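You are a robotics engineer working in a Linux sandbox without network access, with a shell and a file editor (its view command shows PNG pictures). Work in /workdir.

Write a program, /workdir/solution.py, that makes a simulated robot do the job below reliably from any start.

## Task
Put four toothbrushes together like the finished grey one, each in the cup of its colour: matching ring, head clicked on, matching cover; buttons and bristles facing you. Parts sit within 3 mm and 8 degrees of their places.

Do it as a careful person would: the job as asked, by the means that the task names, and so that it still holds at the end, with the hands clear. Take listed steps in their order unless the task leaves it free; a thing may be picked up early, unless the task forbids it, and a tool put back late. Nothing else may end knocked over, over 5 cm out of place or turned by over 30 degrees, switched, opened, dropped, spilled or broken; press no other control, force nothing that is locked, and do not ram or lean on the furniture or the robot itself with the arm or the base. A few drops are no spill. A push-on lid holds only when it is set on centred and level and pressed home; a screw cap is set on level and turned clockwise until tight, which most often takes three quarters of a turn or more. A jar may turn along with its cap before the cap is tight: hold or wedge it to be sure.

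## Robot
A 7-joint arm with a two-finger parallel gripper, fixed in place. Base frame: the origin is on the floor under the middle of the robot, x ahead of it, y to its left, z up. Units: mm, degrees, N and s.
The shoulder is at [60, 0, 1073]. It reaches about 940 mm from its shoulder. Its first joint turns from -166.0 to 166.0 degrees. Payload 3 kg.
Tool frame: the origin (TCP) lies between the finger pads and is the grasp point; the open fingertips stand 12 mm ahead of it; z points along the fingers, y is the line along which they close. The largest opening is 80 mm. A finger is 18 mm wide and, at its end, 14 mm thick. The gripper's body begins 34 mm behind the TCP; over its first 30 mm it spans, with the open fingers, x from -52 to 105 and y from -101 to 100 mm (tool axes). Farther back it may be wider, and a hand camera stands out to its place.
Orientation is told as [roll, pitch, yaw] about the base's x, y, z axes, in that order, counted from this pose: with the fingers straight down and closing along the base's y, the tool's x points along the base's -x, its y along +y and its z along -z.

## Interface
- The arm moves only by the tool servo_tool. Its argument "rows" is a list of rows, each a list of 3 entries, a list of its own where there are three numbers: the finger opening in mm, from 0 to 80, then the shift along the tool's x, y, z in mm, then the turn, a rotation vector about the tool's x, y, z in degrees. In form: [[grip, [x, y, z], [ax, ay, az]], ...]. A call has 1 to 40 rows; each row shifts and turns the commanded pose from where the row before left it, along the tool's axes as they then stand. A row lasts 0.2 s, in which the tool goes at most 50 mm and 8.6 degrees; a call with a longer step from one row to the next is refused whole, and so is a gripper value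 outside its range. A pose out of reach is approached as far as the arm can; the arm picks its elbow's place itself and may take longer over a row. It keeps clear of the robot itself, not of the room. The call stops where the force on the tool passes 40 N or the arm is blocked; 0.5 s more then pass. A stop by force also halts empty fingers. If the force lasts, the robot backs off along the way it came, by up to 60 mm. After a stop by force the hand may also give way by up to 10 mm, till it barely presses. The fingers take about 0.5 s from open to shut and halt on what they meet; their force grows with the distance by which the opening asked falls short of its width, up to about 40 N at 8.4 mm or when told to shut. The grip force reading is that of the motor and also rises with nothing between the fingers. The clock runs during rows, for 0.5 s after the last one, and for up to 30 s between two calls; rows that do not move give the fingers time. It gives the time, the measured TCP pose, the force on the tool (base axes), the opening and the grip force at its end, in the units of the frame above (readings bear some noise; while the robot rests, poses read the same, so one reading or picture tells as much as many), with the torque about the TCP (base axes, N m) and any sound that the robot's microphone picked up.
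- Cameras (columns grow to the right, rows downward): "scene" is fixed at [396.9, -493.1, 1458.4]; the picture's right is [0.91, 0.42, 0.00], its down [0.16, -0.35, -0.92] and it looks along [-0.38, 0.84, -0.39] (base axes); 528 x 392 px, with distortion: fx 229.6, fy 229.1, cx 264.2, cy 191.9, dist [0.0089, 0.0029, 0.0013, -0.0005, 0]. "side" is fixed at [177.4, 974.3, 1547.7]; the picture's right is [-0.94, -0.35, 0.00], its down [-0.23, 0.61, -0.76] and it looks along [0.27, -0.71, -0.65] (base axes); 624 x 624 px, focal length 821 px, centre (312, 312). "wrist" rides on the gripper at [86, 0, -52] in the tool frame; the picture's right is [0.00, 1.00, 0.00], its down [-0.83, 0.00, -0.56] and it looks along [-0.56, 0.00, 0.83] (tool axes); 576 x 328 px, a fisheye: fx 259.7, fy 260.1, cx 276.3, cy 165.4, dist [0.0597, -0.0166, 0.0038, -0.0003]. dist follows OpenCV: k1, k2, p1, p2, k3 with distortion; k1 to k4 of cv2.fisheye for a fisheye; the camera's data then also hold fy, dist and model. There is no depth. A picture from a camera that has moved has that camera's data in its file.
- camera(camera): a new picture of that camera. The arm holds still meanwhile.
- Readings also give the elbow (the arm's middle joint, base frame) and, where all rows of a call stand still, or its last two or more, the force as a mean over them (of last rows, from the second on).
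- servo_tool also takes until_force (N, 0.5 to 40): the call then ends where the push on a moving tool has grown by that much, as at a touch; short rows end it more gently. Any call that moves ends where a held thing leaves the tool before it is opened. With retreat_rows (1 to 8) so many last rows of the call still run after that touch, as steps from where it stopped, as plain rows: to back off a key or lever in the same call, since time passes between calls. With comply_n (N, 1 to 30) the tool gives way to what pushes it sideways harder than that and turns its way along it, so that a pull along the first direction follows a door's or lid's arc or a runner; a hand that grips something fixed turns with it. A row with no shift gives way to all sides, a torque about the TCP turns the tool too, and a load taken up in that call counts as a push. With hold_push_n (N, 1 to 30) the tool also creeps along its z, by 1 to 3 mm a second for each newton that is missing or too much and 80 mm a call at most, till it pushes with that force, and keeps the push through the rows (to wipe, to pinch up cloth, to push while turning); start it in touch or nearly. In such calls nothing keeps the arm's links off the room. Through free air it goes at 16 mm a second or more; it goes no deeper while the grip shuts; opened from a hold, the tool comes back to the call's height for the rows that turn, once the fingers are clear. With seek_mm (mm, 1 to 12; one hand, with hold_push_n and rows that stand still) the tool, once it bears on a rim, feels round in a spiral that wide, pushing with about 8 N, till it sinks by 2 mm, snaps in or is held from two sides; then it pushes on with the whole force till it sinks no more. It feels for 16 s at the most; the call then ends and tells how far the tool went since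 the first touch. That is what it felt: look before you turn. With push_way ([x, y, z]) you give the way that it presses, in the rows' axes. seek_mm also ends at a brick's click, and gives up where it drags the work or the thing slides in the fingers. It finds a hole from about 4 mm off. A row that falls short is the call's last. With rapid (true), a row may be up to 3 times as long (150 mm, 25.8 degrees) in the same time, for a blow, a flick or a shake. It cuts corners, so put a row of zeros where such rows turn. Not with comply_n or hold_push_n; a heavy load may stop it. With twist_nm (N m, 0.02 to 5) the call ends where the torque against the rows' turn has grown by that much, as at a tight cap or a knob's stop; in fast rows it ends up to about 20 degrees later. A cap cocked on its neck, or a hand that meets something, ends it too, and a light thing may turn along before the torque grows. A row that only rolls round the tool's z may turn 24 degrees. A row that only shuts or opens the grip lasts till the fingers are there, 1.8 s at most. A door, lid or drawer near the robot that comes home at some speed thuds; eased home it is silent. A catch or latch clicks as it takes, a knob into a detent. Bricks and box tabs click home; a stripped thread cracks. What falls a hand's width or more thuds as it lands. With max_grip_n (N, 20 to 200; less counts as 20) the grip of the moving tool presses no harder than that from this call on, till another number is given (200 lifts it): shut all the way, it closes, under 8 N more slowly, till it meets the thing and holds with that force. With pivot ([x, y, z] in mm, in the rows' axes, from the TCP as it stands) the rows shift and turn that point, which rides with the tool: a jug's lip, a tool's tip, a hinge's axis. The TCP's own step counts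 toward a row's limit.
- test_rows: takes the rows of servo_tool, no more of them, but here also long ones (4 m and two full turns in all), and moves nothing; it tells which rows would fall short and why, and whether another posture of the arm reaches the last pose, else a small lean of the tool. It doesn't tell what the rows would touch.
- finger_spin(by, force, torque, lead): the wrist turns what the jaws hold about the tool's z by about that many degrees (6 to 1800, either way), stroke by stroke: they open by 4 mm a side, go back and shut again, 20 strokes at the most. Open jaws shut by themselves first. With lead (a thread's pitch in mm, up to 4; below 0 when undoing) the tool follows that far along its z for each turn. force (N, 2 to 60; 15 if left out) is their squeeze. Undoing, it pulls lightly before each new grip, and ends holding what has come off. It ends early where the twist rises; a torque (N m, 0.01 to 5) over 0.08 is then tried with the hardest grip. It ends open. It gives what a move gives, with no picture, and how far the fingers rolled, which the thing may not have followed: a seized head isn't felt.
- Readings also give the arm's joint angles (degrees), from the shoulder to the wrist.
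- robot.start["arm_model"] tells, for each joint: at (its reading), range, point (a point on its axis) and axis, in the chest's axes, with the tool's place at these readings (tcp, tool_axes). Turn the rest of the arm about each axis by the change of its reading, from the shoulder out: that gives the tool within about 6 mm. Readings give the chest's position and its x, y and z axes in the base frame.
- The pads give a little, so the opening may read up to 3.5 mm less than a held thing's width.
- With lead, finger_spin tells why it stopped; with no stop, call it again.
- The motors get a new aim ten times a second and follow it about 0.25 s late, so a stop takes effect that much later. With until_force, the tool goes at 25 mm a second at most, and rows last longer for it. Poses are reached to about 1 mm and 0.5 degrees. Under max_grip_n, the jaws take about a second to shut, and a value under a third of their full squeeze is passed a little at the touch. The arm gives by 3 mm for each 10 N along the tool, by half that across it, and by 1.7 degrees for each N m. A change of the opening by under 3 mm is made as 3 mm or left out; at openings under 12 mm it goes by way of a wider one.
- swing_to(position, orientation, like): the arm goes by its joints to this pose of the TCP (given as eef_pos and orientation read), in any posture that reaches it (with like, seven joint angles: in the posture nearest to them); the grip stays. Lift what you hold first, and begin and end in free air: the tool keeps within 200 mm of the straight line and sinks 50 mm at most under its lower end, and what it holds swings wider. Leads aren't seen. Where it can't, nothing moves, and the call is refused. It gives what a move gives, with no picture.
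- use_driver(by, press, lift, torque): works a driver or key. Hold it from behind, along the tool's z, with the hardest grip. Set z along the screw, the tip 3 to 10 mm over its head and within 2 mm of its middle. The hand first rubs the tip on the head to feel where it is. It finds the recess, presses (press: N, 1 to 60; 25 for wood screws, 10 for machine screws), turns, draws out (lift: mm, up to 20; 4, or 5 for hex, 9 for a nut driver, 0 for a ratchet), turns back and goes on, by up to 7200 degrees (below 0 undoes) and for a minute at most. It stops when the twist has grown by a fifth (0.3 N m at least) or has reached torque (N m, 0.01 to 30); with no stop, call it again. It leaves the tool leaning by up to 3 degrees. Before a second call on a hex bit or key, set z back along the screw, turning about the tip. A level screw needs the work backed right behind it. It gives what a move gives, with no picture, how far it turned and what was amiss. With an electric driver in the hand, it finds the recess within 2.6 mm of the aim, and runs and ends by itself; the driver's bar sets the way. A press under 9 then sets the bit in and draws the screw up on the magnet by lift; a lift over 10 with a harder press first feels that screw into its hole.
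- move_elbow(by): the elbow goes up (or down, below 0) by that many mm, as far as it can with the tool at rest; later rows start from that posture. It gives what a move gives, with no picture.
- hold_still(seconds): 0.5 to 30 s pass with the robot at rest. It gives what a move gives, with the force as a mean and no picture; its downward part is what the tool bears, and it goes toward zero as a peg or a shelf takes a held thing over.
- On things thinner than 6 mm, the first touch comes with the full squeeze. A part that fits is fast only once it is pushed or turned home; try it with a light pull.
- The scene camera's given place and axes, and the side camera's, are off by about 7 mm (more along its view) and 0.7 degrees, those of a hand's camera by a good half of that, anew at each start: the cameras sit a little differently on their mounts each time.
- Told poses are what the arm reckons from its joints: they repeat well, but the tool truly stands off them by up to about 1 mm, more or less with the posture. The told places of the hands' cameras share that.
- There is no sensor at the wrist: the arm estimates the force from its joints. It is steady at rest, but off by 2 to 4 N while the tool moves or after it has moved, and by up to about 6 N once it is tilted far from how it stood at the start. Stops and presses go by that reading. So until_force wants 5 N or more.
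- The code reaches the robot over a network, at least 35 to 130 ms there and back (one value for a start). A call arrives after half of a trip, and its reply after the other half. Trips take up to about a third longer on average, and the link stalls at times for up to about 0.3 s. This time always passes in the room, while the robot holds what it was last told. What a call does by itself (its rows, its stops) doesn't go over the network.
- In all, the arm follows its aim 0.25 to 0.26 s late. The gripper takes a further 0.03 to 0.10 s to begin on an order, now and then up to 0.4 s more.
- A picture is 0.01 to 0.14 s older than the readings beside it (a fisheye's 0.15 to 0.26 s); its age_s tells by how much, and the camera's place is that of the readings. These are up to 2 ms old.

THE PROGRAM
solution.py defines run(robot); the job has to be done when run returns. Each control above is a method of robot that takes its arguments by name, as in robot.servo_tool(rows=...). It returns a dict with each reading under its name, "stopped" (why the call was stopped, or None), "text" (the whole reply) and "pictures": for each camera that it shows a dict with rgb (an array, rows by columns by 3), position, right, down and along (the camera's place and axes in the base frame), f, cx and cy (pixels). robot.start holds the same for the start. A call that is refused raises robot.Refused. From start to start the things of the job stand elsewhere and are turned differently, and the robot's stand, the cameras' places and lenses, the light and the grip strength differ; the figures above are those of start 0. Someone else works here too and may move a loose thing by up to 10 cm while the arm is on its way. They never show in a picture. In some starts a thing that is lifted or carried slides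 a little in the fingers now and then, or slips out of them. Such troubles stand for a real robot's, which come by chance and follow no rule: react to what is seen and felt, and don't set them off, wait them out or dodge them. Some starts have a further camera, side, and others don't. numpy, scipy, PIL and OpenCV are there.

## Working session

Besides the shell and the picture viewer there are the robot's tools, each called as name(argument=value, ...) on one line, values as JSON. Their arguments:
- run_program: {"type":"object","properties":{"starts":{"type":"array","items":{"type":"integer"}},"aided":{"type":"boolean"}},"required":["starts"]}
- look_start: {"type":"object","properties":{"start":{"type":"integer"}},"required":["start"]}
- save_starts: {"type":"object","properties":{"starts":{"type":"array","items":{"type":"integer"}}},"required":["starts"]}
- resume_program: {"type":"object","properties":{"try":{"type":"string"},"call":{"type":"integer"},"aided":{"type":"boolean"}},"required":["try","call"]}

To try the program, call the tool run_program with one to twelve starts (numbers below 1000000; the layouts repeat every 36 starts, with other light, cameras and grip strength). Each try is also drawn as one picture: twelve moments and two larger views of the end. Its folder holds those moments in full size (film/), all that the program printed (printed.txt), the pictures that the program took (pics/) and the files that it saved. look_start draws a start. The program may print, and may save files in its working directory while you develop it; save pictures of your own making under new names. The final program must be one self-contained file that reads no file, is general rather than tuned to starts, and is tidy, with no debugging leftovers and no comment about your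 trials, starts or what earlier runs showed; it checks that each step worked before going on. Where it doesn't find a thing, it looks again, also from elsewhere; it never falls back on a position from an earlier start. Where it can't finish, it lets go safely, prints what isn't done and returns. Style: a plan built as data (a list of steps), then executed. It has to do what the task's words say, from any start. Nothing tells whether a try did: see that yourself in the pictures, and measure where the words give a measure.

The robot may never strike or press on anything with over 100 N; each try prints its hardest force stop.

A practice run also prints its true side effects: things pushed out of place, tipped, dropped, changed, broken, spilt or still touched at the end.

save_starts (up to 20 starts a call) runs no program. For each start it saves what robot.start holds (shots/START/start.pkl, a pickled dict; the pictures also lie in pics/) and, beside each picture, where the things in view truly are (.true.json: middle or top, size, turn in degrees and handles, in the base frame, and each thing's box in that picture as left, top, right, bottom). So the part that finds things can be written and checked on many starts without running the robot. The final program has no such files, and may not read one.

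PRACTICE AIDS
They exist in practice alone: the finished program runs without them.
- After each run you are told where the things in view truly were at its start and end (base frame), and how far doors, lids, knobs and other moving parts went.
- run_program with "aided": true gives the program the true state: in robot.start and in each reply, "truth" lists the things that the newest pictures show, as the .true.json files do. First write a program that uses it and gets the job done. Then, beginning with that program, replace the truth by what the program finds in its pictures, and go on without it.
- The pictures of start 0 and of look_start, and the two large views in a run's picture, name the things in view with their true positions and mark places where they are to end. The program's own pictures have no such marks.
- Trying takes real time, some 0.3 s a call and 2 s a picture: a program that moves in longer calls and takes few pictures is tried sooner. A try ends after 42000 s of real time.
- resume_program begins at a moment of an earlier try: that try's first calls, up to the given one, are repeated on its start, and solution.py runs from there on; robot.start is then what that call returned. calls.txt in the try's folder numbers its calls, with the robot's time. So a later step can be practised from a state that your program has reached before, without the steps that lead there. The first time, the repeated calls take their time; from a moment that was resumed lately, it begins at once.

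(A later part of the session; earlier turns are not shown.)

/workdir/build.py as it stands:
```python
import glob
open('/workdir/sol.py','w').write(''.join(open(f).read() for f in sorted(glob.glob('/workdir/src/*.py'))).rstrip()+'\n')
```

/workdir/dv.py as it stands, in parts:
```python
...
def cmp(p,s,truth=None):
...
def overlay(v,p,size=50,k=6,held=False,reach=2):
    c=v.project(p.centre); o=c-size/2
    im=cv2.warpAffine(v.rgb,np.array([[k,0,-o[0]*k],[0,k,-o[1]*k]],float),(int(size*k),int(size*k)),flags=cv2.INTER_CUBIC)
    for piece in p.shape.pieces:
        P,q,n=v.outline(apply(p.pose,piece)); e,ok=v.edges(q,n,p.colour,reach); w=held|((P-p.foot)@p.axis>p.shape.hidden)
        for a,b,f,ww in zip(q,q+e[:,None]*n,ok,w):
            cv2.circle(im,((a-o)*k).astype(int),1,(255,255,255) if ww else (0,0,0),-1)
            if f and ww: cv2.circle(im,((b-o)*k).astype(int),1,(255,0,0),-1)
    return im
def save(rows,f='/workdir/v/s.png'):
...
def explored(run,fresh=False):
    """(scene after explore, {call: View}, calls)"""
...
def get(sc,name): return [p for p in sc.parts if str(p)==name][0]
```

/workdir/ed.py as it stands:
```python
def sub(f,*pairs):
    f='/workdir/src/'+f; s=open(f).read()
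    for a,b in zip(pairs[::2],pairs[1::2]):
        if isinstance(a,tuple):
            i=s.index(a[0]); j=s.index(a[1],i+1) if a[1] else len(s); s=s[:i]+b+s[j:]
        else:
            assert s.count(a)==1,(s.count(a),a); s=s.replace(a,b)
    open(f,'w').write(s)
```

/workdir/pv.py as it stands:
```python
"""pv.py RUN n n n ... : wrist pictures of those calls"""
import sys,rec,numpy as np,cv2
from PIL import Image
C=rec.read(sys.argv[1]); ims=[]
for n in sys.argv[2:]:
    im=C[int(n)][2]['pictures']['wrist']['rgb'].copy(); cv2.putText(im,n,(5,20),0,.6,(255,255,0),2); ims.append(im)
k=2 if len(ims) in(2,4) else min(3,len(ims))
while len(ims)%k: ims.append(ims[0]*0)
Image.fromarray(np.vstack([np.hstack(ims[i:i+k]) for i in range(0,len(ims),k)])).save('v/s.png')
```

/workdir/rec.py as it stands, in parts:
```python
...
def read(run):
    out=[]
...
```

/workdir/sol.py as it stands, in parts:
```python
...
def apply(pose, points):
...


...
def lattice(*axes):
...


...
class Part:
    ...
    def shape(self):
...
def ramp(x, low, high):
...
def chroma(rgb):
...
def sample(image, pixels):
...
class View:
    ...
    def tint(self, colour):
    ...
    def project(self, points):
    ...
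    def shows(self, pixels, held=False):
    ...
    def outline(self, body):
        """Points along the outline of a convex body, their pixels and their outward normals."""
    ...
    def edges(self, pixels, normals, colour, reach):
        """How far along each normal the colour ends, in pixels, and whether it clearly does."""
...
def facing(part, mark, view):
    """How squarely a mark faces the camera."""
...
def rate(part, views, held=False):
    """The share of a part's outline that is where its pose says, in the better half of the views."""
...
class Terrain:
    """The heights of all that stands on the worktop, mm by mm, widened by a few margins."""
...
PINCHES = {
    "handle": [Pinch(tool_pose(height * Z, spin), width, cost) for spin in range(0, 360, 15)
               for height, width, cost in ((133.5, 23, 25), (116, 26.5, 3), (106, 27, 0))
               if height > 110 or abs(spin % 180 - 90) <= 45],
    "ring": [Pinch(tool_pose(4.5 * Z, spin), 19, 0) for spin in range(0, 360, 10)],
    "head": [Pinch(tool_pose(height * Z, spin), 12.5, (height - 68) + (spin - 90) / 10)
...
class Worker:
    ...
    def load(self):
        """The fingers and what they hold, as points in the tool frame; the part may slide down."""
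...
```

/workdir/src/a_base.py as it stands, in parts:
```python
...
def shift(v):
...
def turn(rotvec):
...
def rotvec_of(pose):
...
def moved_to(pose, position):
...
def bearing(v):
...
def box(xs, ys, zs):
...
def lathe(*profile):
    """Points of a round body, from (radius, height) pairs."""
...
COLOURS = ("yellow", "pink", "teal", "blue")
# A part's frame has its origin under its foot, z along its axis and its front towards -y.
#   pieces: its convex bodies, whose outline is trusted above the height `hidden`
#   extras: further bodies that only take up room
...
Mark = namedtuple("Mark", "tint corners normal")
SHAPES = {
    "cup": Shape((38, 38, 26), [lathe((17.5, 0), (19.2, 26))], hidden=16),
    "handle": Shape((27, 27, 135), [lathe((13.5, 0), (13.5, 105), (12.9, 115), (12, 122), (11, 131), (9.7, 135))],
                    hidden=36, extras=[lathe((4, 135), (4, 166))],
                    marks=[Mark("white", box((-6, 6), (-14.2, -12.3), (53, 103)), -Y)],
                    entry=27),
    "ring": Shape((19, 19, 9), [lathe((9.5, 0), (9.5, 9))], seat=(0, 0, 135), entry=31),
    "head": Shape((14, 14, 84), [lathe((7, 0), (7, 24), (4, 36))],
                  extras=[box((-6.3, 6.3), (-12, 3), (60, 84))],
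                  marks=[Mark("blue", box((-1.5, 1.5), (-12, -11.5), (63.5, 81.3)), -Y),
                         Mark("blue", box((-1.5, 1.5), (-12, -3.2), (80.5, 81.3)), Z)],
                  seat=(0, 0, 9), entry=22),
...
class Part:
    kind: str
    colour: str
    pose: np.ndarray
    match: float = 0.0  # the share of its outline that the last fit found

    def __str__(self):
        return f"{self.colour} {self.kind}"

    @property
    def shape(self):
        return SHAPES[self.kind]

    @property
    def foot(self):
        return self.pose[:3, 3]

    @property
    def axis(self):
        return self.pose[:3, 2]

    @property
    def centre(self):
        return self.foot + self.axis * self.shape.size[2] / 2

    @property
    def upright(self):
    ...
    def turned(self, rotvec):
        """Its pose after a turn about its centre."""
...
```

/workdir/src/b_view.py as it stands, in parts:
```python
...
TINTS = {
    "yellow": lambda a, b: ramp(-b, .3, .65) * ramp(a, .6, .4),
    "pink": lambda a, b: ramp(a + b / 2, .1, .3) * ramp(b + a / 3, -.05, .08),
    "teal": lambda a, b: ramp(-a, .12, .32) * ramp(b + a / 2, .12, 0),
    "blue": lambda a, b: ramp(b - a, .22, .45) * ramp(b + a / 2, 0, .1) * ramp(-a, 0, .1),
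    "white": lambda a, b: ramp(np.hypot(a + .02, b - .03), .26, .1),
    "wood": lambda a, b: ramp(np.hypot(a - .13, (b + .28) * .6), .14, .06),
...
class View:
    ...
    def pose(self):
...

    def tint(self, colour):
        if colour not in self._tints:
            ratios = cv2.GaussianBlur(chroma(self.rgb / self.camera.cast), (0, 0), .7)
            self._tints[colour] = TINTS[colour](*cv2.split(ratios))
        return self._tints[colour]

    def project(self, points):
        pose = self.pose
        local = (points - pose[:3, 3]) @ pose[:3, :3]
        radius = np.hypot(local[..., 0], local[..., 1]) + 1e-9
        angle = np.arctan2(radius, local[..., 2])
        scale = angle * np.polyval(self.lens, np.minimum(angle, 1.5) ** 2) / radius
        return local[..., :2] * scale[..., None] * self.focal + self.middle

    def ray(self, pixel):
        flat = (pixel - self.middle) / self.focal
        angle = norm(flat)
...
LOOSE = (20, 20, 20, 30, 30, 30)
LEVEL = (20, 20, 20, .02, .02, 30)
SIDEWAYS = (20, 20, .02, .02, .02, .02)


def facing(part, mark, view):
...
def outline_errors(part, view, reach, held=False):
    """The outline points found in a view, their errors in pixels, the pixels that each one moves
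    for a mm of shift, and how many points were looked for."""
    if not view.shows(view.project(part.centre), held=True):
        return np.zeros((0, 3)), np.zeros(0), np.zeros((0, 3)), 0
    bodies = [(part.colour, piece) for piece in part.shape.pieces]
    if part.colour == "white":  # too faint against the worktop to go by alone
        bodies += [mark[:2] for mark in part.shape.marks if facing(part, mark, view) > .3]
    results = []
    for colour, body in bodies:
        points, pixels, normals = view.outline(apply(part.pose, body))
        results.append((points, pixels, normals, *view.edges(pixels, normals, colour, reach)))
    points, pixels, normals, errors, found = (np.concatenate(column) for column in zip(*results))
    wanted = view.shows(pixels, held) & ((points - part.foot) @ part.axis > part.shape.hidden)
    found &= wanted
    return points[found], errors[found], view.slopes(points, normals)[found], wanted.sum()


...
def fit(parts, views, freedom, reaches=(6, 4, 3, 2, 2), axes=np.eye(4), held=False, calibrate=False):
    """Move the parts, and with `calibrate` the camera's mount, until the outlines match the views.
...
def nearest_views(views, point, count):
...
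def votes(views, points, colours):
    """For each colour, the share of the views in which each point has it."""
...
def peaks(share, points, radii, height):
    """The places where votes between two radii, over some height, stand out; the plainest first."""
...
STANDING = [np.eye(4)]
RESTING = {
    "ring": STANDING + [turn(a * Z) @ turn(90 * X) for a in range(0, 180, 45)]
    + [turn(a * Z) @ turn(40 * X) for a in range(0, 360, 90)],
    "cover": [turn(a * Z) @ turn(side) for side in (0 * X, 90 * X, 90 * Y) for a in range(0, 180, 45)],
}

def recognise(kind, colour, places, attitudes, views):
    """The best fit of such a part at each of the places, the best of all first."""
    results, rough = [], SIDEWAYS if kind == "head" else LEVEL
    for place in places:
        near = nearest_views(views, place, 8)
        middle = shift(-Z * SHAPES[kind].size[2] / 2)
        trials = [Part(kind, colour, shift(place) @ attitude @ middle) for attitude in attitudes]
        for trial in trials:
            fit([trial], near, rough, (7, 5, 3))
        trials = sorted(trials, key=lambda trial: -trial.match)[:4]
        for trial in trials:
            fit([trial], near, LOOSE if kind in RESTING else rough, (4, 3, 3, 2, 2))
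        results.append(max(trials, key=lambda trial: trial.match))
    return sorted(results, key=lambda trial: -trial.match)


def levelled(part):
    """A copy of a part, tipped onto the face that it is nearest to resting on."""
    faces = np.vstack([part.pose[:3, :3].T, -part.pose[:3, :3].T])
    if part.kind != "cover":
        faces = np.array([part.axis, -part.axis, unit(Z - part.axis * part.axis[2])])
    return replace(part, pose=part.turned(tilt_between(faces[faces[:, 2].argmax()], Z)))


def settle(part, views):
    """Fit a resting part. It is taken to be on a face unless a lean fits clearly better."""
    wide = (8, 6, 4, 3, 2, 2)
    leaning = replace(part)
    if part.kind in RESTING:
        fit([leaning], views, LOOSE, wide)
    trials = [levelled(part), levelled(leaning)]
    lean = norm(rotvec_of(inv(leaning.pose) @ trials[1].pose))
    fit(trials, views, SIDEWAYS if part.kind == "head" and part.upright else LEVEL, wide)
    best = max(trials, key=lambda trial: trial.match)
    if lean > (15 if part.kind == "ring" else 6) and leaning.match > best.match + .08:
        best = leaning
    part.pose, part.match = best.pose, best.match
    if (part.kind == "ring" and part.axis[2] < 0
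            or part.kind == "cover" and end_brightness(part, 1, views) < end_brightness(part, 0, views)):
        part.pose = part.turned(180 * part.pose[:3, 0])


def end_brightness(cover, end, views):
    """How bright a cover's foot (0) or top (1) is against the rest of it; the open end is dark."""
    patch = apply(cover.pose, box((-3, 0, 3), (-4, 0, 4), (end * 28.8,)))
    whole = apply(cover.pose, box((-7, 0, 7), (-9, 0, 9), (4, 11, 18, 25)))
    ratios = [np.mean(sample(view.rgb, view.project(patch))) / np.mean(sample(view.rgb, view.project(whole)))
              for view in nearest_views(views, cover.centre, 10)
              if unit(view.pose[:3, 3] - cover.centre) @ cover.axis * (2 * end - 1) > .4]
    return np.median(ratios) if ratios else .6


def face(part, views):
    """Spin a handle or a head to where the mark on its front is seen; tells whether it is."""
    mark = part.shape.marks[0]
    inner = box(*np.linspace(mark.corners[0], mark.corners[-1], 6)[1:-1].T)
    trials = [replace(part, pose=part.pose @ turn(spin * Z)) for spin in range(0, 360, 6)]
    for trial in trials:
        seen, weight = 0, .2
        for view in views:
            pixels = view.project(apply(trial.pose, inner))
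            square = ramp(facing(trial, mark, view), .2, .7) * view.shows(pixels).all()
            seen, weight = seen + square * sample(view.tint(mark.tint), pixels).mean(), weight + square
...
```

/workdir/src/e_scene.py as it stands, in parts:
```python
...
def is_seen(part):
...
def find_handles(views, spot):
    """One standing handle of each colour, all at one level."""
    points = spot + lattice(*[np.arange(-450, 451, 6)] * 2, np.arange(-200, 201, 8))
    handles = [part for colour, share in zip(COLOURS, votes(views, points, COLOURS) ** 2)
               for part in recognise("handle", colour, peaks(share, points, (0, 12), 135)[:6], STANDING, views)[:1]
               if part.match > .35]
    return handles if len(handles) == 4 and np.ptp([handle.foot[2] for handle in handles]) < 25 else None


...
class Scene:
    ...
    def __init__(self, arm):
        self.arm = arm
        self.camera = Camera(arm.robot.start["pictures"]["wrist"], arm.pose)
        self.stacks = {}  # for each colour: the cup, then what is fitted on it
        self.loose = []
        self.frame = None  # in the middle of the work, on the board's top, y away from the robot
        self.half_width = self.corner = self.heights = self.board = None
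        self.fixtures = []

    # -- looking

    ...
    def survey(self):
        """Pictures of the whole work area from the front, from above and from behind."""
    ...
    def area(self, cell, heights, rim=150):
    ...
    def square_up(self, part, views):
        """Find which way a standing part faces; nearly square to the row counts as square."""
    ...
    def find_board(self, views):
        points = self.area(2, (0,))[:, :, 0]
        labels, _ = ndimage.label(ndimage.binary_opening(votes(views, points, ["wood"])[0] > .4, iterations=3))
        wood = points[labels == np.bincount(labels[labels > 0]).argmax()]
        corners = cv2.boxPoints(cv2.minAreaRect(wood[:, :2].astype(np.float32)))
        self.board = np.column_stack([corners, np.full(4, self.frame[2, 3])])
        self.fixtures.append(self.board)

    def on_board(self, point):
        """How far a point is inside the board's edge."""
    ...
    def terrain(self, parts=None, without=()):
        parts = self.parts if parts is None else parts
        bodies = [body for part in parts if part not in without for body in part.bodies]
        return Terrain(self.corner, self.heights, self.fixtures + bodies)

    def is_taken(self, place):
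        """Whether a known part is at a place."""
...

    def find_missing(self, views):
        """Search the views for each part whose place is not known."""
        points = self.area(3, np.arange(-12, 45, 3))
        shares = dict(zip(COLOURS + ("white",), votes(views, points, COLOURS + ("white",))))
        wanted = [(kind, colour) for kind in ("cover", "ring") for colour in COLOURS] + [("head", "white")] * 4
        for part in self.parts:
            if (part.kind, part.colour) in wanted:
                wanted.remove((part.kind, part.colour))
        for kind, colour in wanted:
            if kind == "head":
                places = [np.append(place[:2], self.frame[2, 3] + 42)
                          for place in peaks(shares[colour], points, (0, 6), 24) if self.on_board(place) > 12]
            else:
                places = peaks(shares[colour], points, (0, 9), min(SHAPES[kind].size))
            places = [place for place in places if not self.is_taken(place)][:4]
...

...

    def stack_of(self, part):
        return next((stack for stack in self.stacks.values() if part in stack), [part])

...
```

View /workdir/v/s.png

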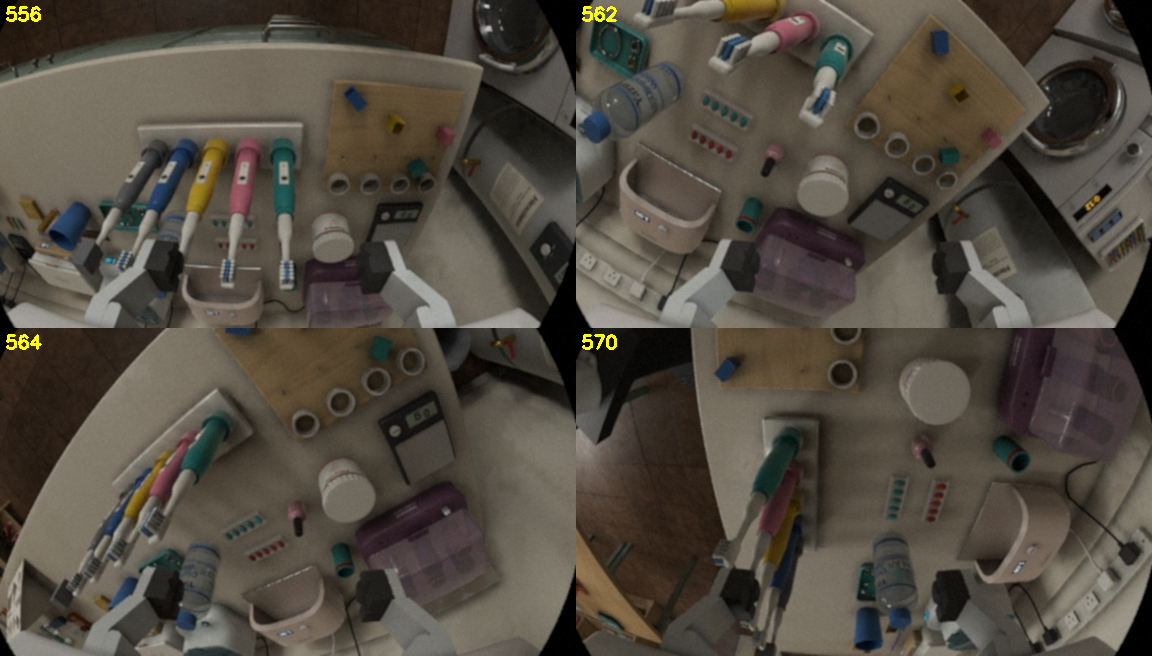

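```bash
cd /workdir && python tl.py runs/015_start11 134 147 | cut -c1-150; python pv.py runs/015_start11 138 144
```

```text
134 servo 4  t 298.1 [431.4, 316.8, 873.4] [0.3, 0.4, 119.6] F [0.1, -1.2, 1.3] w 17.2 25.4 stopped in row 2: the force on the tool passed its limit a
135 servo 8  t 300.3 [431.1, 316.9, 923.5] [0.3, 0.4, 119.6] F [-0.1, -1.9, -1.4] w 17.2 24.8  
136 camera 
      136 bristle cover [431. 318. 921.] {'yaw': -150.0, 'tilt': 90}
137 servo 17  t 304.7 [403.2, 369.0, 931.9] [0.0, 0.3, 30.1] F [0.0, -2.3, 0.2] w 17.2 25.2  
138 camera 
      138 bristle cover [405. 370. 929.] {'yaw': 121.0, 'tilt': 90}
139 servo 18 6 t 308.9 [402.0, 369.9, 881.4] [0.2, -0.4, 29.6] F [0.5, -1.1, 1.7] w 17.2 24.7 stopped in row 17: the force on the tool changed by as m
140 servo 4  t 310.6 [401.9, 369.9, 881.4] [0.2, -0.4, 29.6] F [0.0, -1.3, 0.6] w 29.2 0.1  
141 servo 8  t 312.8 [402.5, 369.4, 931.3] [0.1, -0.4, 29.6] F [0.4, -0.8, -0.7] w 29.2 0.0  
142 test_rows 
143 servo 14  t 319.3 [467.2, 505.3, 1030.4] [0.0, 0.2, 50.2] F [-0.8, -1.7, 0.1] w 38.4 0.2  
144 camera 
      144 bristle cover [ 460.  513. 1039.] {'yaw': 140.0, 'tilt': 92}
145 servo 23  t 324.9 [467.2, 504.9, 1034.9] [0.1, 40.2, 120.1] F [0.0, -0.7, 0.3] w 38.4 0.2  
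146 camera 
      146 bristle cover [402. 530. 884.] {'yaw': 42.0, 'tilt': 131}
147 servo 9 6 t 327.5 [467.2, 506.0, 1009.3] [-0.2, 39.8, 119.9] F [-0.4, -0.6, 0.8] w 38.4 0.2  
```

View /workdir/v/s.png

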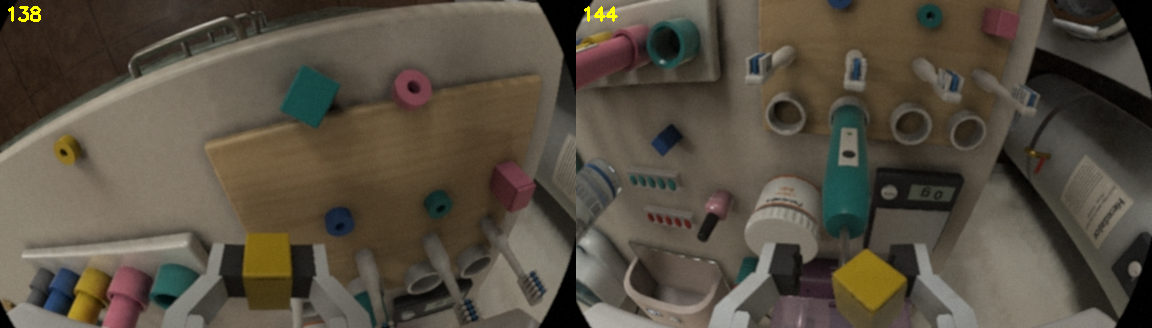

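```bash
cd /workdir && cat > t20.py <<'E'
from dv import *
rows=[]
for run,n in (('runs/014_start6',259),('runs/014_start7',99),('runs/014_start9',111)):
    sc,V,C=explored(run)
    ks=[k for k in V if k>n][:14]; print(run,ks)
    seen={}
    for k in ks:
        for t in V[k].truth:
            if ('head' in t['name'] or 'handle' in t['name']) and t['tilt']>3: seen[tuple(t['centre'])]=t
    for t in seen.values(): print('  ',t['name'],t['centre'],t['yaw'],t['tilt'])
    rows.append([V[ks[i]].rgb for i in (0,7,8)])
save(rows)
E
python t20.py
```

```text
runs/014_start6 [261, 263, 265, 267, 269, 271, 273, 275, 277, 279, 281, 283, 285, 287]
   toothbrush handle [589.0, 435.0, 883.0] 5.0 96
   brush head [538.0, 426.0, 877.0] 124.0 91
   brush head [669.0, 410.0, 871.0] 139.0 96
runs/014_start7 [101, 103, 105, 107, 109, 111, 113, 115, 117, 119, 121, 123, 125, 127]
   toothbrush handle [521.0, 615.0, 950.0] -39.0 18
   toothbrush handle [76.0, 329.0, 12.0] -74.0 91
   brush head [414.0, 610.0, 876.0] 98.0 94
   brush head [665.0, 548.0, 867.0] 31.0 91
runs/014_start9 [113, 115, 117, 119, 121, 123, 125, 127, 129, 131, 133, 135, 137, 139]
   toothbrush handle [365.0, 512.0, 886.0] -62.0 99
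   brush head [288.0, 530.0, 876.0] -77.0 85
   brush head [439.0, 481.0, 875.0] 86.0 91
   brush head [428.0, 466.0, 910.0] -52.0 9
```

View /workdir/v/s.png

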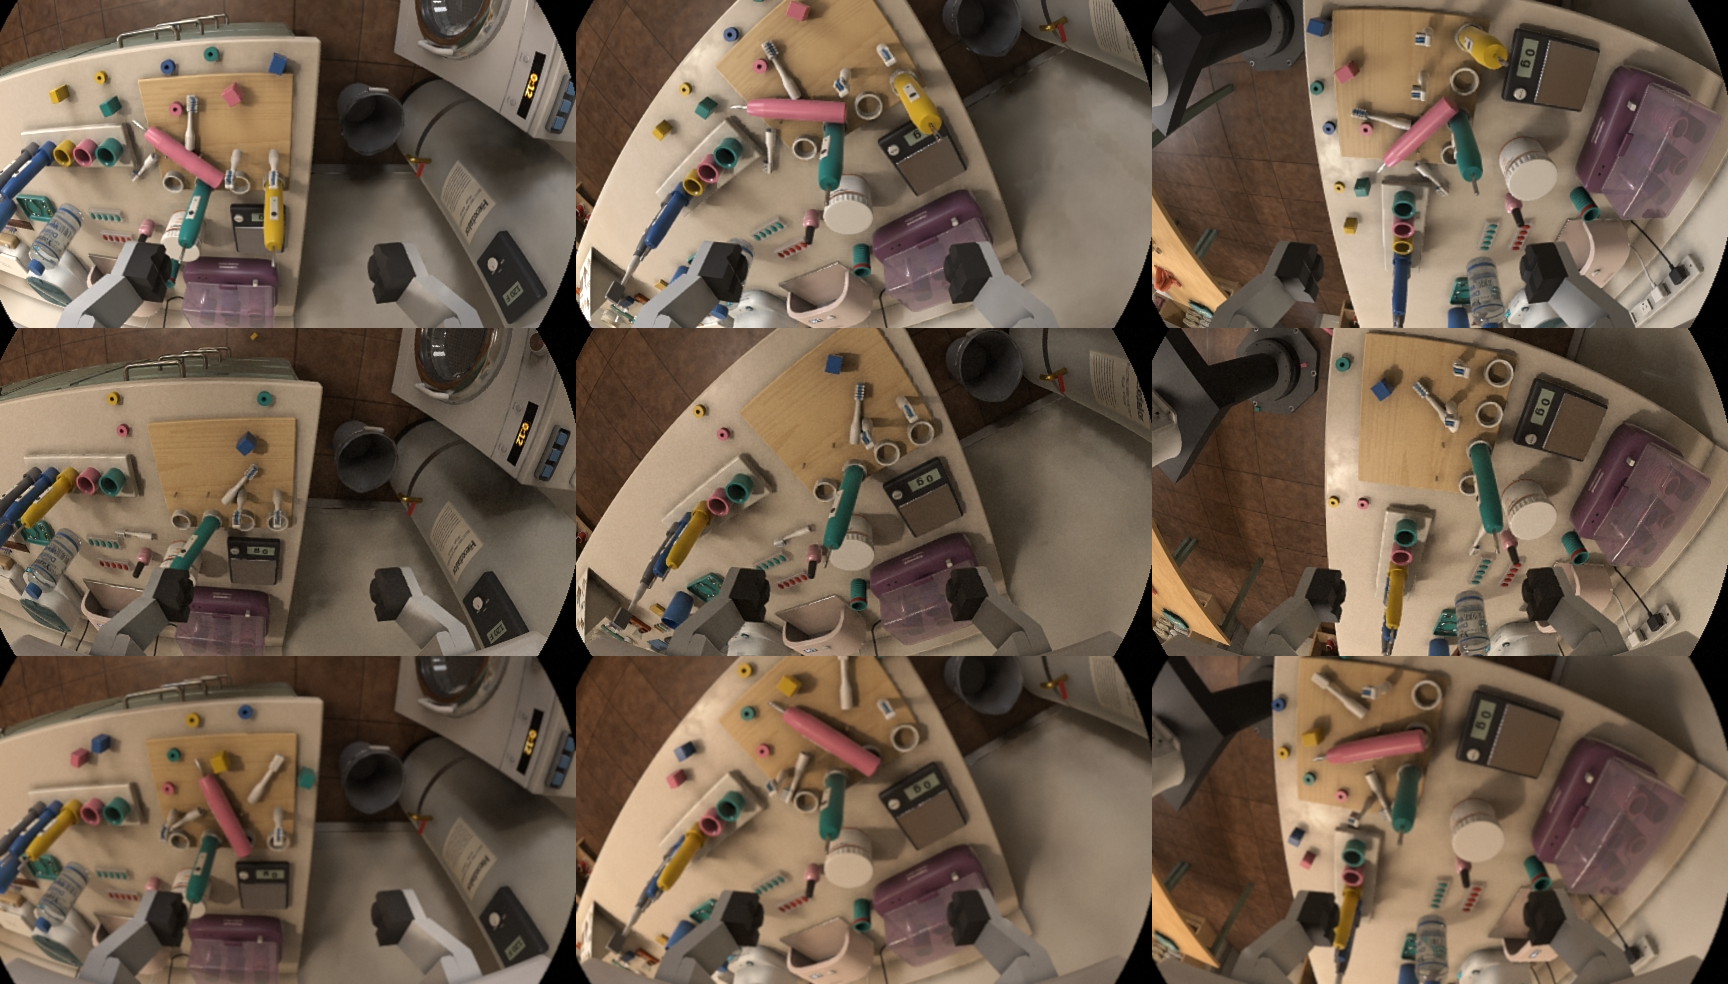

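```bash
cd /workdir
python - <<'E'
import re
s=open('/workdir/dv.py').read()
s=s.replace("""    for piece in p.shape.pieces:
        P,q,n=v.outline(apply(p.pose,piece)); e,ok=v.edges(q,n,p.colour,reach)""","""    for col,piece in [(p.colour,b) for b in p.shape.pieces]+[m[:2] for m in p.shape.marks if p.kind=='head' and facing(p,m,v)>.3]:
        P,q,n=v.outline(apply(p.pose,piece)); e,ok=v.edges(q,n,col,reach)""")
open('/workdir/dv.py','w').write(s)
E
cat > t21.py <<'E'
from dv import *
row=[]
for run,lo,hi in (('runs/015_start11',428,441),('runs/013_start3',170,195)):
    sc,V,C=explored(run)
    for k in V:
        if lo<k<hi and V[k].opening<14:
            p=Part('head','white',V[k].tool@inv(PINCHES['head'][0 if '015' in run else 2].pose)); print(k,rate(p,[V[k]],True))
            im=overlay(V[k],p,170,3,True,3); row.append(im[100:,100:-100])
            c=V[k].project(p.centre); o=c-85
            t=cv2.warpAffine(V[k].tint('blue'),np.array([[3,0,-o[0]*3],[0,3,-o[1]*3]],float),(510,510)); row.append(np.dstack([(t*255).astype(np.uint8)]*3)[100:,200:-200])
save([row])
E
python t21.py
```

```text
436 0.3356643356643357
438 0.17482517482517482
```

View /workdir/v/s.png

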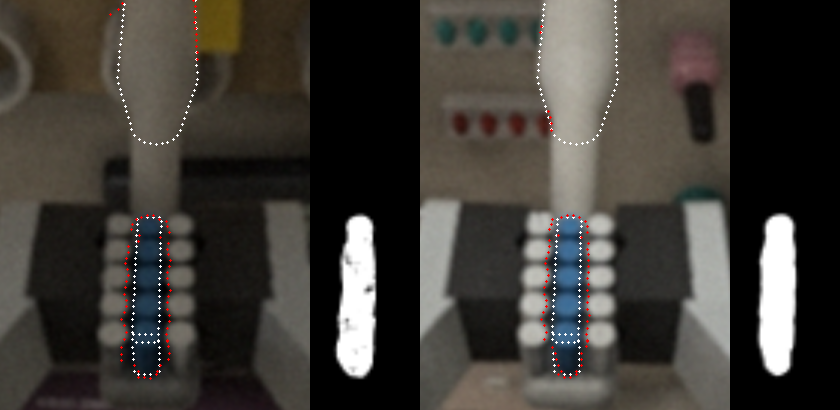

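```bash
cd /workdir && cat > t20.py <<'E'
from dv import *
rows=[]
for run,n in (('runs/014_start6',259),('runs/014_start7',99),('runs/014_start9',111)):
    sc,V,C=explored(run)
    vs=[V[k] for k in V if k>n][:14]
    P=apply(sc.frame,lattice(np.arange(-270,150,1.),np.arange(-170,150,1.),(3,)))[:,:,0]
    def orth(f):
        a=np.array([np.where(v.shows(v.project(P)),sample(f(v).astype(np.float32),v.project(P)),np.nan) for v in vs]); return np.nanmean(a,0).T[::-1]
    def ch(v): return cv2.GaussianBlur(chroma(v.rgb/v.camera.cast),(0,0),.7)
    def lum(v): return cv2.GaussianBlur(np.log(v.rgb[...,2]+np.float32(4)),(0,0),.7)
    def rel(x): return x-cv2.morphologyEx(x,cv2.MORPH_OPEN,cv2.getStructuringElement(cv2.MORPH_ELLIPSE,(25,25)))
    def med(v): return lum(v)-np.log(cv2.medianBlur(v.rgb[...,2],41)+4.)
    ims=[ramp(orth(lambda v:ch(v)[...,1]-ch(v)[...,0]),-.3,.3),orth(lambda v:v.tint('white')*ramp(rel(lum(v)),.05,.35)),orth(lambda v:v.tint('white')*ramp(med(v),0.02,.2)),orth(lambda v:v.tint('white')*ramp(med(v)+ch(v)[...,1]-ch(v)[...,0],0.0,.3))]
    rows.append([np.dstack([(np.nan_to_num(i)*255).astype(np.uint8)]*3) for i in ims])
save(rows)
E
python t20.py
```

```text
(no output)
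```

View /workdir/v/s.png

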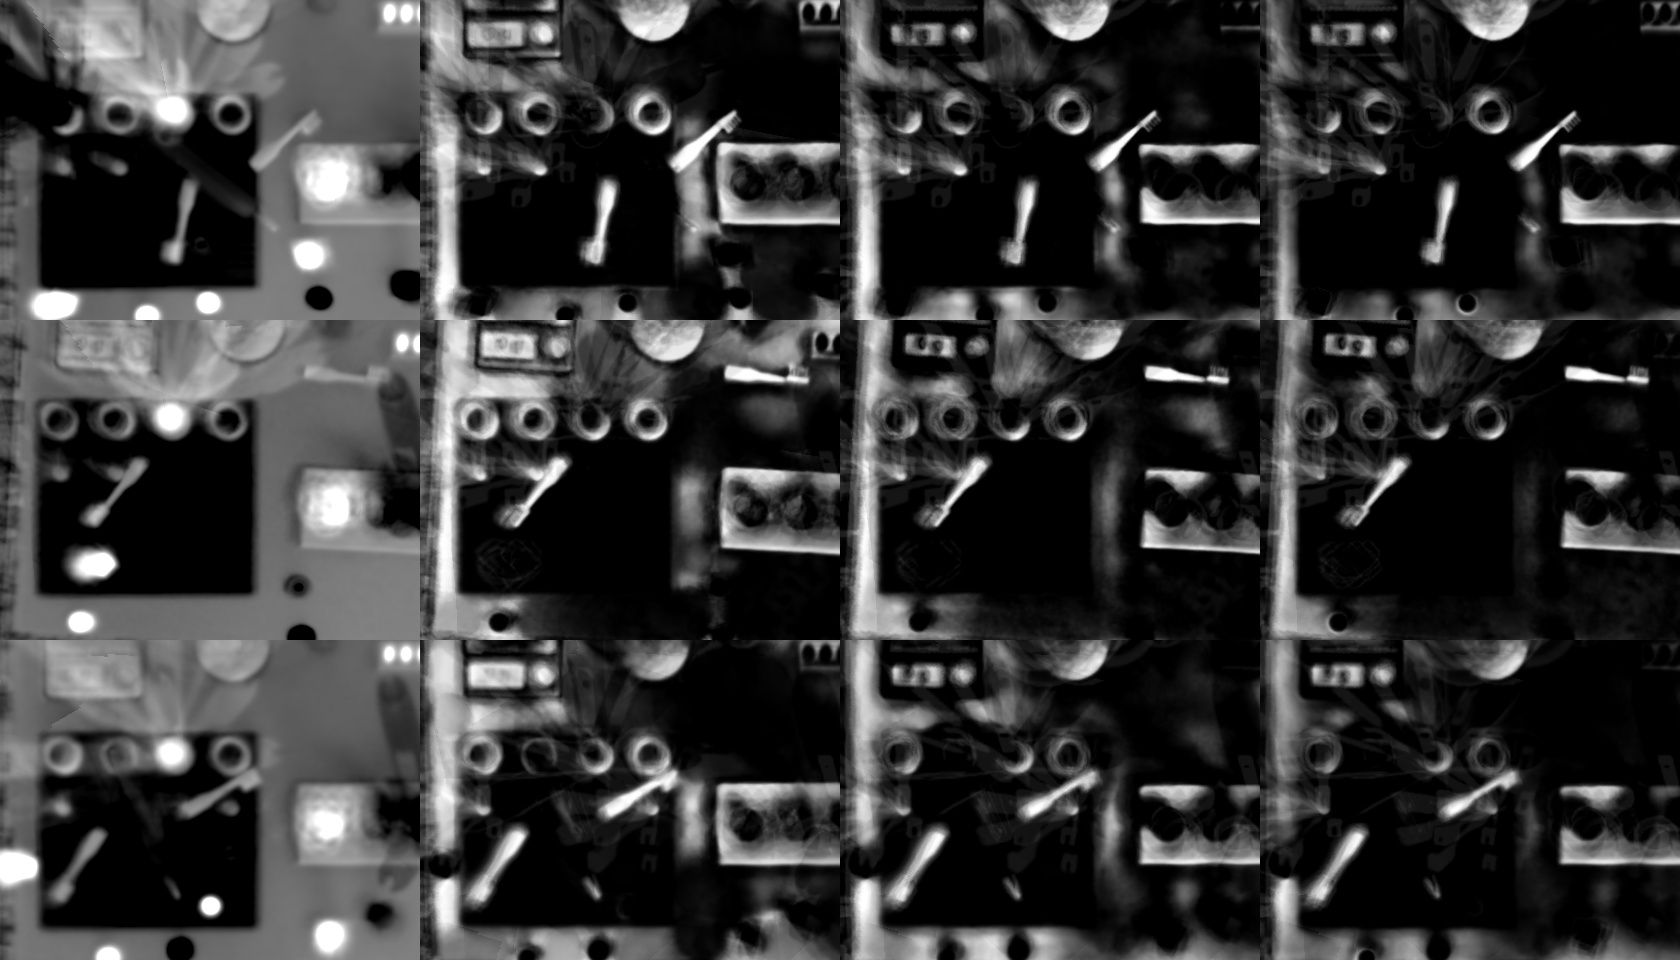

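```bash
cd /workdir && cp -r src bak/src015 && python - <<'E'
from ed import sub
sub('a_base.py',
'Mark("white", box((-6, 6)','Mark("neutral", box((-6, 6)',
'[lathe((7, 0), (7, 24), (4, 36))],','[lathe((7, 0), (7, 24), (4, 36)), lathe((3.5, 38), (3.5, 58))],',
'box((-1.5, 1.5), (-12, -11.5), (63.5, 81.3))','box((-1.8, 1.8), (-12, -11.5), (63.5, 81.3))',
'box((-1.5, 1.5), (-12, -3.2), (80.5, 81.3))','box((-1.8, 1.8), (-12, -3.2), (80.5, 81.3))',
'''    @property
    def bodies(self):''','''    @property
    def fallen(self):
        return self.axis[2] < .8

    @property
    def small(self):
        return self.kind in ("ring", "cover")

    @property
    def bodies(self):''',
"whose outline is trusted above the height `hidden`","whose outline shows above the height `hidden` while it stands")
sub('b_view.py',
'    "white": lambda a, b:','    "neutral": lambda a, b:',
('    def tint(self, colour):','    def project('),'''    def tint(self, colour):
        if colour not in self._tints:
            self._tints[colour] = self._whiteness() if colour == "white" else self._hue(colour)
        return self._tints[colour]

    def _hue(self, colour):
        return TINTS[colour](*cv2.split(cv2.GaussianBlur(chroma(self.rgb / self.camera.cast), (0, 0), .7)))

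    def _whiteness(self):
        """White is what has no hue and is brighter or cooler than what lies around it."""
        level = np.log(self.rgb + np.float32(4))
        pale = cv2.GaussianBlur(2 * level[..., 2] - level[..., 0], (0, 0), .7)
        around = cv2.medianBlur(np.clip(pale * 40, 0, 255).astype(np.uint8), 81) / np.float32(40)
        return self.tint("neutral") * np.clip((pale - around) / .3, 0, 1.5)

''',
'''    wanted = view.shows(pixels, held) & ((points - part.foot) @ part.axis > part.shape.hidden)
''','''    wanted = view.shows(pixels, held) & (part.fallen | ((points - part.foot) @ part.axis > part.shape.hidden))
''',
('def recognise(','def levelled('),'''def best_of(trials):
    return max(trials, key=lambda trial: trial.match)


def recognise(kind, colour, place, attitudes, views):
    """The best fit of such a part with its centre near a place."""
    views, rough = nearest_views(views, place, 8), SIDEWAYS if kind == "head" else LEVEL
    middle = shift(-Z * SHAPES[kind].size[2] / 2)
    trials = [Part(kind, colour, shift(place) @ attitude @ middle) for attitude in attitudes]
    fit(trials, views, rough, (7, 5, 3))
    trials = sorted(trials, key=lambda trial: -trial.match)[:4]
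    fit(trials, views, LOOSE if trials[0].small else rough, (4, 3, 3, 2, 2))
    return best_of(trials)


def recognise_fallen(kind, colour, place, views):
    """The best fit of a long part that lies or leans through a place."""
    views = nearest_views(views, place, 8)
    width, _, length = SHAPES[kind].size
    along = np.linspace(4, length - 4, 12)
    probes = np.vstack([box((0, -width / 2 - 5, width / 2 + 5), (0,), along), box((0,), (0,), (-8, length + 8))])
    poses = np.array([turn(angle * Z) @ turn(tilt * X)
                      for angle in range(0, 360, 5) for tilt in (12, 24, 36, 48, 60, 72, 81, 88)])
    poses = np.vstack([shift(place) @ poses @ shift(-height * Z) for height in along])
    points = probes @ poses[:, :3, :3].transpose(0, 2, 1) + poses[:, None, :3, 3]
    scores = votes(views, points, [colour])[0] ** 2 @ np.repeat((1, -.5, -1), (12, 24, 2))
    part = Part(kind, colour, poses[scores.argmax()])
    settle(part, views)
    return part


''',
('def settle(','def end_brightness('),'''def settle(part, views):
    """Fit a resting part anew, from about where it was."""
    best = fit_fallen(part, views) if part.fallen and not part.small else fit_resting(part, views)
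    if part.small and best.match < .75:
        afresh = recognise(part.kind, part.colour, best.centre, RESTING[part.kind], views)
        best = best_of([best, fit_resting(afresh, views)])
    part.pose, part.match = best.pose, best.match
    if (part.kind == "ring" and part.axis[2] < 0
            or part.kind == "cover" and end_brightness(part, 1, views) < end_brightness(part, 0, views)):
        part.pose = part.turned(180 * part.pose[:3, 0])


def fit_resting(part, views):
    """A part is taken to be on one of its faces unless a lean fits clearly better."""
    leaning = replace(part)
    fit([leaning], views, LOOSE, WIDE)
    trials = [levelled(part), levelled(leaning)]
    lean = norm(rotvec_of(inv(leaning.pose) @ trials[1].pose))
    if part.kind == "head" and part.upright:
        fit(trials[:1], views, SIDEWAYS, WIDE)
        del trials[1]
    else:
        fit(trials, views, LEVEL, WIDE)
    best = best_of(trials)
    return leaning if lean > (15 if part.kind == "ring" else 6) and leaning.match > best.match + .08 else best


def fit_fallen(part, views):
    """A long part may lie either way round; where its front does not show, it lies on it."""
    trials = [replace(part), replace(part, pose=part.turned(180 * part.pose[:3, 0]))]
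    for trial in trials:
        trial.pose = trial.pose @ turn((bearing(trial.pose[2]) - 90) * Z)
        fit([trial], views, LOOSE, WIDE)
        trial.match += .1 * face(trial, views)
    return best_of(trials)


''',
'''SIDEWAYS = (20, 20, .02, .02, .02, .02)
''','''SIDEWAYS = (20, 20, .02, .02, .02, .02)
WIDE = (8, 6, 4, 3, 2, 2)  # how many pixels away edges are looked for, round by round
''')
sub('e_scene.py',
('    handles = [part for colour, share','    return handles if'),'''    handles = []
    for colour, share in zip(COLOURS, votes(views, points, COLOURS) ** 2):
        trials = [recognise("handle", colour, place, STANDING, views)
                  for place in peaks(share, points, (0, 12), 135)[:6]]
        if trials and best_of(trials).match > .35:
            handles.append(best_of(trials))
''',
'''        self.fixtures.append(self.board)
''','',
'''        return Terrain(self.corner, self.heights, self.fixtures + bodies)
''','''        return Terrain(self.corner, self.heights, [self.board] + self.fixtures + bodies)
''',
('    def find_missing(','    def stack_of('),'''    def missing(self):
        """The kind and colour of each part whose place is not known."""
        wanted = Counter((kind, "white" if kind == "head" else colour)
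                         for kind in ("handle", "cover", "ring", "head") for colour in COLOURS)
        return list((wanted - Counter((part.kind, part.colour) for part in self.parts)).elements())

    def candidates(self, kind, colour, places, views):
        """Batches of fits of such a part at the places: first as it would rest, then as if fallen."""
        if kind in RESTING:
            yield [recognise(kind, colour, place, RESTING[kind], views) for place in places[:4]]
            return
        middles = [np.append(place[:2], self.frame[2, 3] + SHAPES[kind].size[2] / 2)
                   for place in places if kind == "handle" or self.on_board(place) > 12]
        yield [recognise(kind, colour, middle, [moved_to(self.frame, 0 * X)], views) for middle in middles[:6]]
        yield [recognise_fallen(kind, colour, place, views) for place in places[:6]]

    def find_missing(self, views):
        """Search the views for each part whose place is not known."""
        points = self.area(3, np.arange(-12, 45, 3))
        colours = sorted({colour for _, colour in self.missing()})
        shares = dict(zip(colours, votes(views, points, colours)))
        for kind, colour in self.missing():
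            width = SHAPES[kind].size[0]
            places = peaks(shares[colour], points, (0, width / 2), min(SHAPES[kind].size))
            for batch in self.candidates(kind, colour, [place for place in places if not self.is_taken(place)], views):
                found = [part for part in batch if is_seen(part) and not self.is_taken(part.centre)]
                if found:
                    self.loose.append(best_of(found))
                    self.refit(self.loose[-1], views)
                    break

    def refit(self, part, views):
        views = nearest_views(views, part.centre, 10)
        settle(part, views)
        if part.upright and not part.small:
            self.square_up(part, views)

    def review(self):
        """Survey again: follow what has shifted, and search for what is no longer in its place."""
        self.update(self.survey())

    def update(self, views):
        self.find_board(views)
        for part in self.loose:
            self.refit(part, views)
        print("   lost", [str(part) for part in self.loose if not is_seen(part)])
        self.loose = [part for part in self.loose if is_seen(part)]
        self.find_missing(views)

''')
E
cat > t22.py <<'E'
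from dv import *
rows=[]
for run,n in (('runs/014_start6',259),('runs/014_start7',99),('runs/014_start9',111)):
    sc,V,C=explored(run,'-f' in sys.argv)
    if '-f' in sys.argv: print([(round(p.match,2),cmp(p,int(run[14:]))[:17]) for p in sc.loose if p.kind=='head'])
    vs=[V[k] for k in V if k>n][:14]
    truth=[t for v in vs for t in v.truth if 'centre' in t]
    for c in ('blue','yellow')[:1 if n==259 else 2]:
        p=get(sc,c+' handle'); sc.loose.remove(p); p.pose=sc.stacks[c][0].pose; sc.stacks[c].append(p)
    t0=time.time(); sc.update(vs); print(run,sc.missing(),time.time()-t0)
    row=[]
    for p in sc.loose:
        if not p.small:
            print('  ',p,round(p.match,2),cmp(p,0,truth))
            if not p.upright: row.append(overlay(nearest_views(vs,p.centre,1)[0],p,140,2.5,True))
    rows.append(row)
save([r for r in rows if r])
E
python t22.py -f
```

```text
[(0.5, '[-0.2 -0.9 -0.1] '), (0.48, '[-0.8 -1.4 -0.1] '), (0.52, '[-0.4 -0.2 -0.1] '), (0.41, '[-0.5 -0.8 -0.1] ')]
   lost ['pink handle', 'pink ring', 'white head', 'white head']
runs/014_start6 [] 30.201183557510376
   yellow handle 0.84 [-0.2 -0.4  0.8] tilt 0/0 yaw -45/-46
   teal handle 0.83 [-0.6  0.   0.2] tilt 0/0 yaw -45/-46
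   white head 0.47 [-0.8 -1.3 -0.1] tilt 0/0 yaw -45/-45
   white head 0.45 [-0.3 -0.5 -0.1] tilt 0/0 yaw -45/-45
   pink handle 0.9 [-0.2 -0.5  0.3] tilt 95/96 yaw 7/5
   white head 0.63 [ 0.1 -1.   0.7] tilt 90/91 yaw 126/124
   white head 0.59 [-0.6  1.3 -1.6] tilt 96/96 yaw 88/139
[(0.46, '[-0.1 -2.3  0.3] '), (0.46, '[-0.2 -2.3  0.3] '), (0.47, '[-0.4 -1.3  0.3] '), (0.43, '[ 0.1 -1.6  0.3] ')]
   lost ['pink handle', 'yellow cover', 'pink cover', 'teal cover', 'blue cover', 'blue ring', 'white head', 'white head']
runs/014_start7 [('cover', 'yellow'), ('cover', 'teal'), ('ring', 'blue')] 35.32126975059509
   teal handle 0.53 [-3.5  1.3 -9.9] tilt 17/18 yaw -42/-39
   white head 0.43 [-0.1 -1.5  0.3] tilt 0/0 yaw -42/-42
   white head 0.44 [-0.1 -1.5  0.3] tilt 0/0 yaw -42/-42
   pink handle 0.53 [105.2 206.5 -81.2] tilt 92/18 yaw -141/-39
   white head 0.67 [-1.  -1.8  1.3] tilt 93/94 yaw 98/98
   white head 0.48 [-3.7 -1.7 -0.7] tilt 91/91 yaw -131/31
[(0.39, '[ 0.2 -1.3 -0.2] '), (0.32, '[ 0.5 -1.5 -0.2] '), (0.28, '[ 0.9 -2.3 -0.2] '), (0.27, '[ 0.2 -1.9 -0.2] ')]
   lost ['pink handle', 'yellow cover', 'teal ring', 'white head', 'white head']
runs/014_start9 [] 29.2789363861084
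   teal handle 0.71 [ 0.1 -0.3  0.6] tilt 0/0 yaw -45/-45
   white head 0.36 [ 1.  -2.4  1.5] tilt 7/9 yaw -45/-52
   white head 0.4 [-0.  -1.8 -0.2] tilt 0/0 yaw -45/-45
   pink handle 0.93 [-0.4 -0.4 -0.2] tilt 99/99 yaw -77/-62
   white head 0.72 [ 0.4 -1.3  0.7] tilt 84/85 yaw -76/-77
   white head 0.62 [ 0.2  1.2 -1.5] tilt 90/91 yaw 76/86
```

```bash
cd /workdir && python - <<'E'
from ed import sub
sub('a_base.py','Mark("neutral", box((-6, 6)','Mark("white", box((-6, 6)',
'''    @property
    def bodies(self):''','''    @property
    def tint(self):
        return "pale" if self.colour == "white" and self.fallen else self.colour

    @property
    def bodies(self):''')
sub('b_view.py',
'    "neutral": lambda a, b:','    "white": lambda a, b:',
'self._whiteness() if colour == "white"','self._paleness() if colour == "pale"',
'''    def _whiteness(self):
        """White is what has no hue and is brighter or cooler than what lies around it."""''','''    def _paleness(self):
        """Pale is what is white, and brighter or cooler than what lies around it."""''',
'self.tint("neutral")','self.tint("white")',
'bodies = [(part.colour, piece)','bodies = [(part.tint, piece)',
'''    scores = votes(views, points, [colour])[0] ** 2 @ np.repeat((1, -.5, -1), (12, 24, 2))
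    part = Part(kind, colour, poses[scores.argmax()])
''','''    part = Part(kind, colour, poses[-1])
    scores = votes(views, points, [part.tint])[0] ** 2 @ np.repeat((1, -.5, -1), (12, 24, 2))
    part.pose = poses[scores.argmax()]
''')
sub('e_scene.py',
('    def candidates(','    def refit('),'''    def free_places(self, kind, tint, views):
        """Where something of a tint and about a part's size shows that is not accounted for."""
        points, size = self.area(3, np.arange(-12, 45, 3)), SHAPES[kind].size
        places = peaks(votes(views, points, [tint])[0], points, (0, size[0] / 2), min(size))
        return [place for place in places if not self.is_taken(place)
                and all(norm(place - other) > 10 for other in self.lookalikes.get((kind, tint), ()))]

    def candidates(self, kind, colour, views):
        """Batches of fits of such a part: first as it would normally rest, then as if fallen."""
        places = self.free_places(kind, colour, views)
        if kind in RESTING:
            yield [recognise(kind, colour, place, RESTING[kind], views) for place in places[:4]]
            return
        middles = [np.append(place[:2], self.frame[2, 3] + SHAPES[kind].size[2] / 2)
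                   for place in places if kind == "handle" or self.on_board(place) > 12]
        yield [recognise(kind, colour, middle, [moved_to(self.frame, 0 * X)], views) for middle in middles[:6]]
        if kind == "head":
            places = self.free_places(kind, "pale", views)
        yield [recognise_fallen(kind, colour, place, views) for place in places[:6]]

    def find_missing(self, views):
        """Search the views for each part whose place is not known."""
        for kind, colour in self.missing():
            for batch in self.candidates(kind, colour, views):
                found = [part for part in batch if is_seen(part) and not self.is_taken(part.centre)]
                if found:
                    self.loose.append(best_of(found))
                    self.refit(self.loose[-1], views)
                    break

''',
'''        self.fixtures = []
''','''        self.fixtures = []
        self.lookalikes = {}
''')
s=open('dv.py').read().replace("[(p.colour,b) for b","[(p.tint,b) for b"); open('dv.py','w').write(s)
E
sed -i 's/if not p.small:/if not p.small or p.match<.75:/' t22.py; python t22.py -f
```

```text
[(0.6, '[-0.4  0.1 -0.1] '), (0.57, '[-0.2 -0.6 -0.1] '), (0.52, '[-0.8 -1.2 -0.1] '), (0.43, '[-0.1 -0.3 -0.1] ')]
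   lost ['pink handle', 'pink ring', 'white head', 'white head']
runs/014_start6 [] 34.41955924034119
   yellow handle 0.84 [-0.2 -0.4  0.8] tilt 0/0 yaw -45/-46
   teal handle 0.83 [-0.6  0.   0.2] tilt 0/0 yaw -45/-46
   yellow cover 0.71 [-0.3  0.4 -0.5] tilt 0/0 yaw 138/138
   white head 0.51 [-0.8 -1.1 -0.1] tilt 0/0 yaw -45/-45
   white head 0.4 [-0.1 -0.3 -0.1] tilt 0/0 yaw -45/-45
   pink handle 0.9 [-0.2 -0.5  0.3] tilt 95/96 yaw 7/5
   white head 0.63 [ 0.1 -1.   0.7] tilt 90/91 yaw 126/124
   white head 0.59 [-0.6  1.3 -1.6] tilt 96/96 yaw 88/139
[(0.56, '[-0.3 -1.   0.3] '), (0.5, '[-0.3 -2.1  0.3] '), (0.49, '[-0.1 -2.   0.3] '), (0.46, '[ 0.2 -1.3  0.3] ')]
   lost ['pink handle', 'yellow cover', 'pink cover', 'teal cover', 'blue cover', 'blue ring', 'white head', 'white head']
runs/014_start7 [('cover', 'yellow'), ('cover', 'teal'), ('ring', 'blue')] 39.71346855163574
   teal handle 0.53 [-3.5  1.3 -9.9] tilt 17/18 yaw -42/-39
   white head 0.49 [-0.2 -1.   0.3] tilt 0/0 yaw -42/-42
   white head 0.43 [ 0.  -1.4  0.3] tilt 0/0 yaw -42/-42
   pink handle 0.53 [105.2 206.5 -81.2] tilt 92/18 yaw -141/-39
   pink cover 0.51 [336.8  27.  -10.7] tilt 0/0 yaw 36/-90
   white head 0.67 [-1.  -1.8  1.3] tilt 93/94 yaw 98/98
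   white head 0.48 [-3.7 -1.7 -0.7] tilt 91/91 yaw -131/31
[(0.42, '[ 0.4 -0.7 -0.2] '), (0.41, '[ 0.2 -1.  -0.2] '), (0.34, '[ 1.1 -1.8 -0.2] '), (0.3, '[ 0.6 -1.1 -0.2] ')]
   lost ['pink handle', 'yellow cover', 'teal ring', 'white head', 'white head']
runs/014_start9 [] 24.017400979995728
   teal handle 0.71 [ 0.1 -0.3  0.6] tilt 0/0 yaw -45/-45
   white head 0.39 [ 0.2 -1.6  1.4] tilt 9/9 yaw -45/-52
   white head 0.38 [ 0.3 -1.3 -0.2] tilt 0/0 yaw -45/-45
   pink handle 0.93 [-0.4 -0.4 -0.2] tilt 99/99 yaw -77/-62
   white head 0.72 [ 0.4 -1.3  0.7] tilt 84/85 yaw -76/-77
   white head 0.62 [ 0.2  1.2 -1.5] tilt 90/91 yaw 76/86
```

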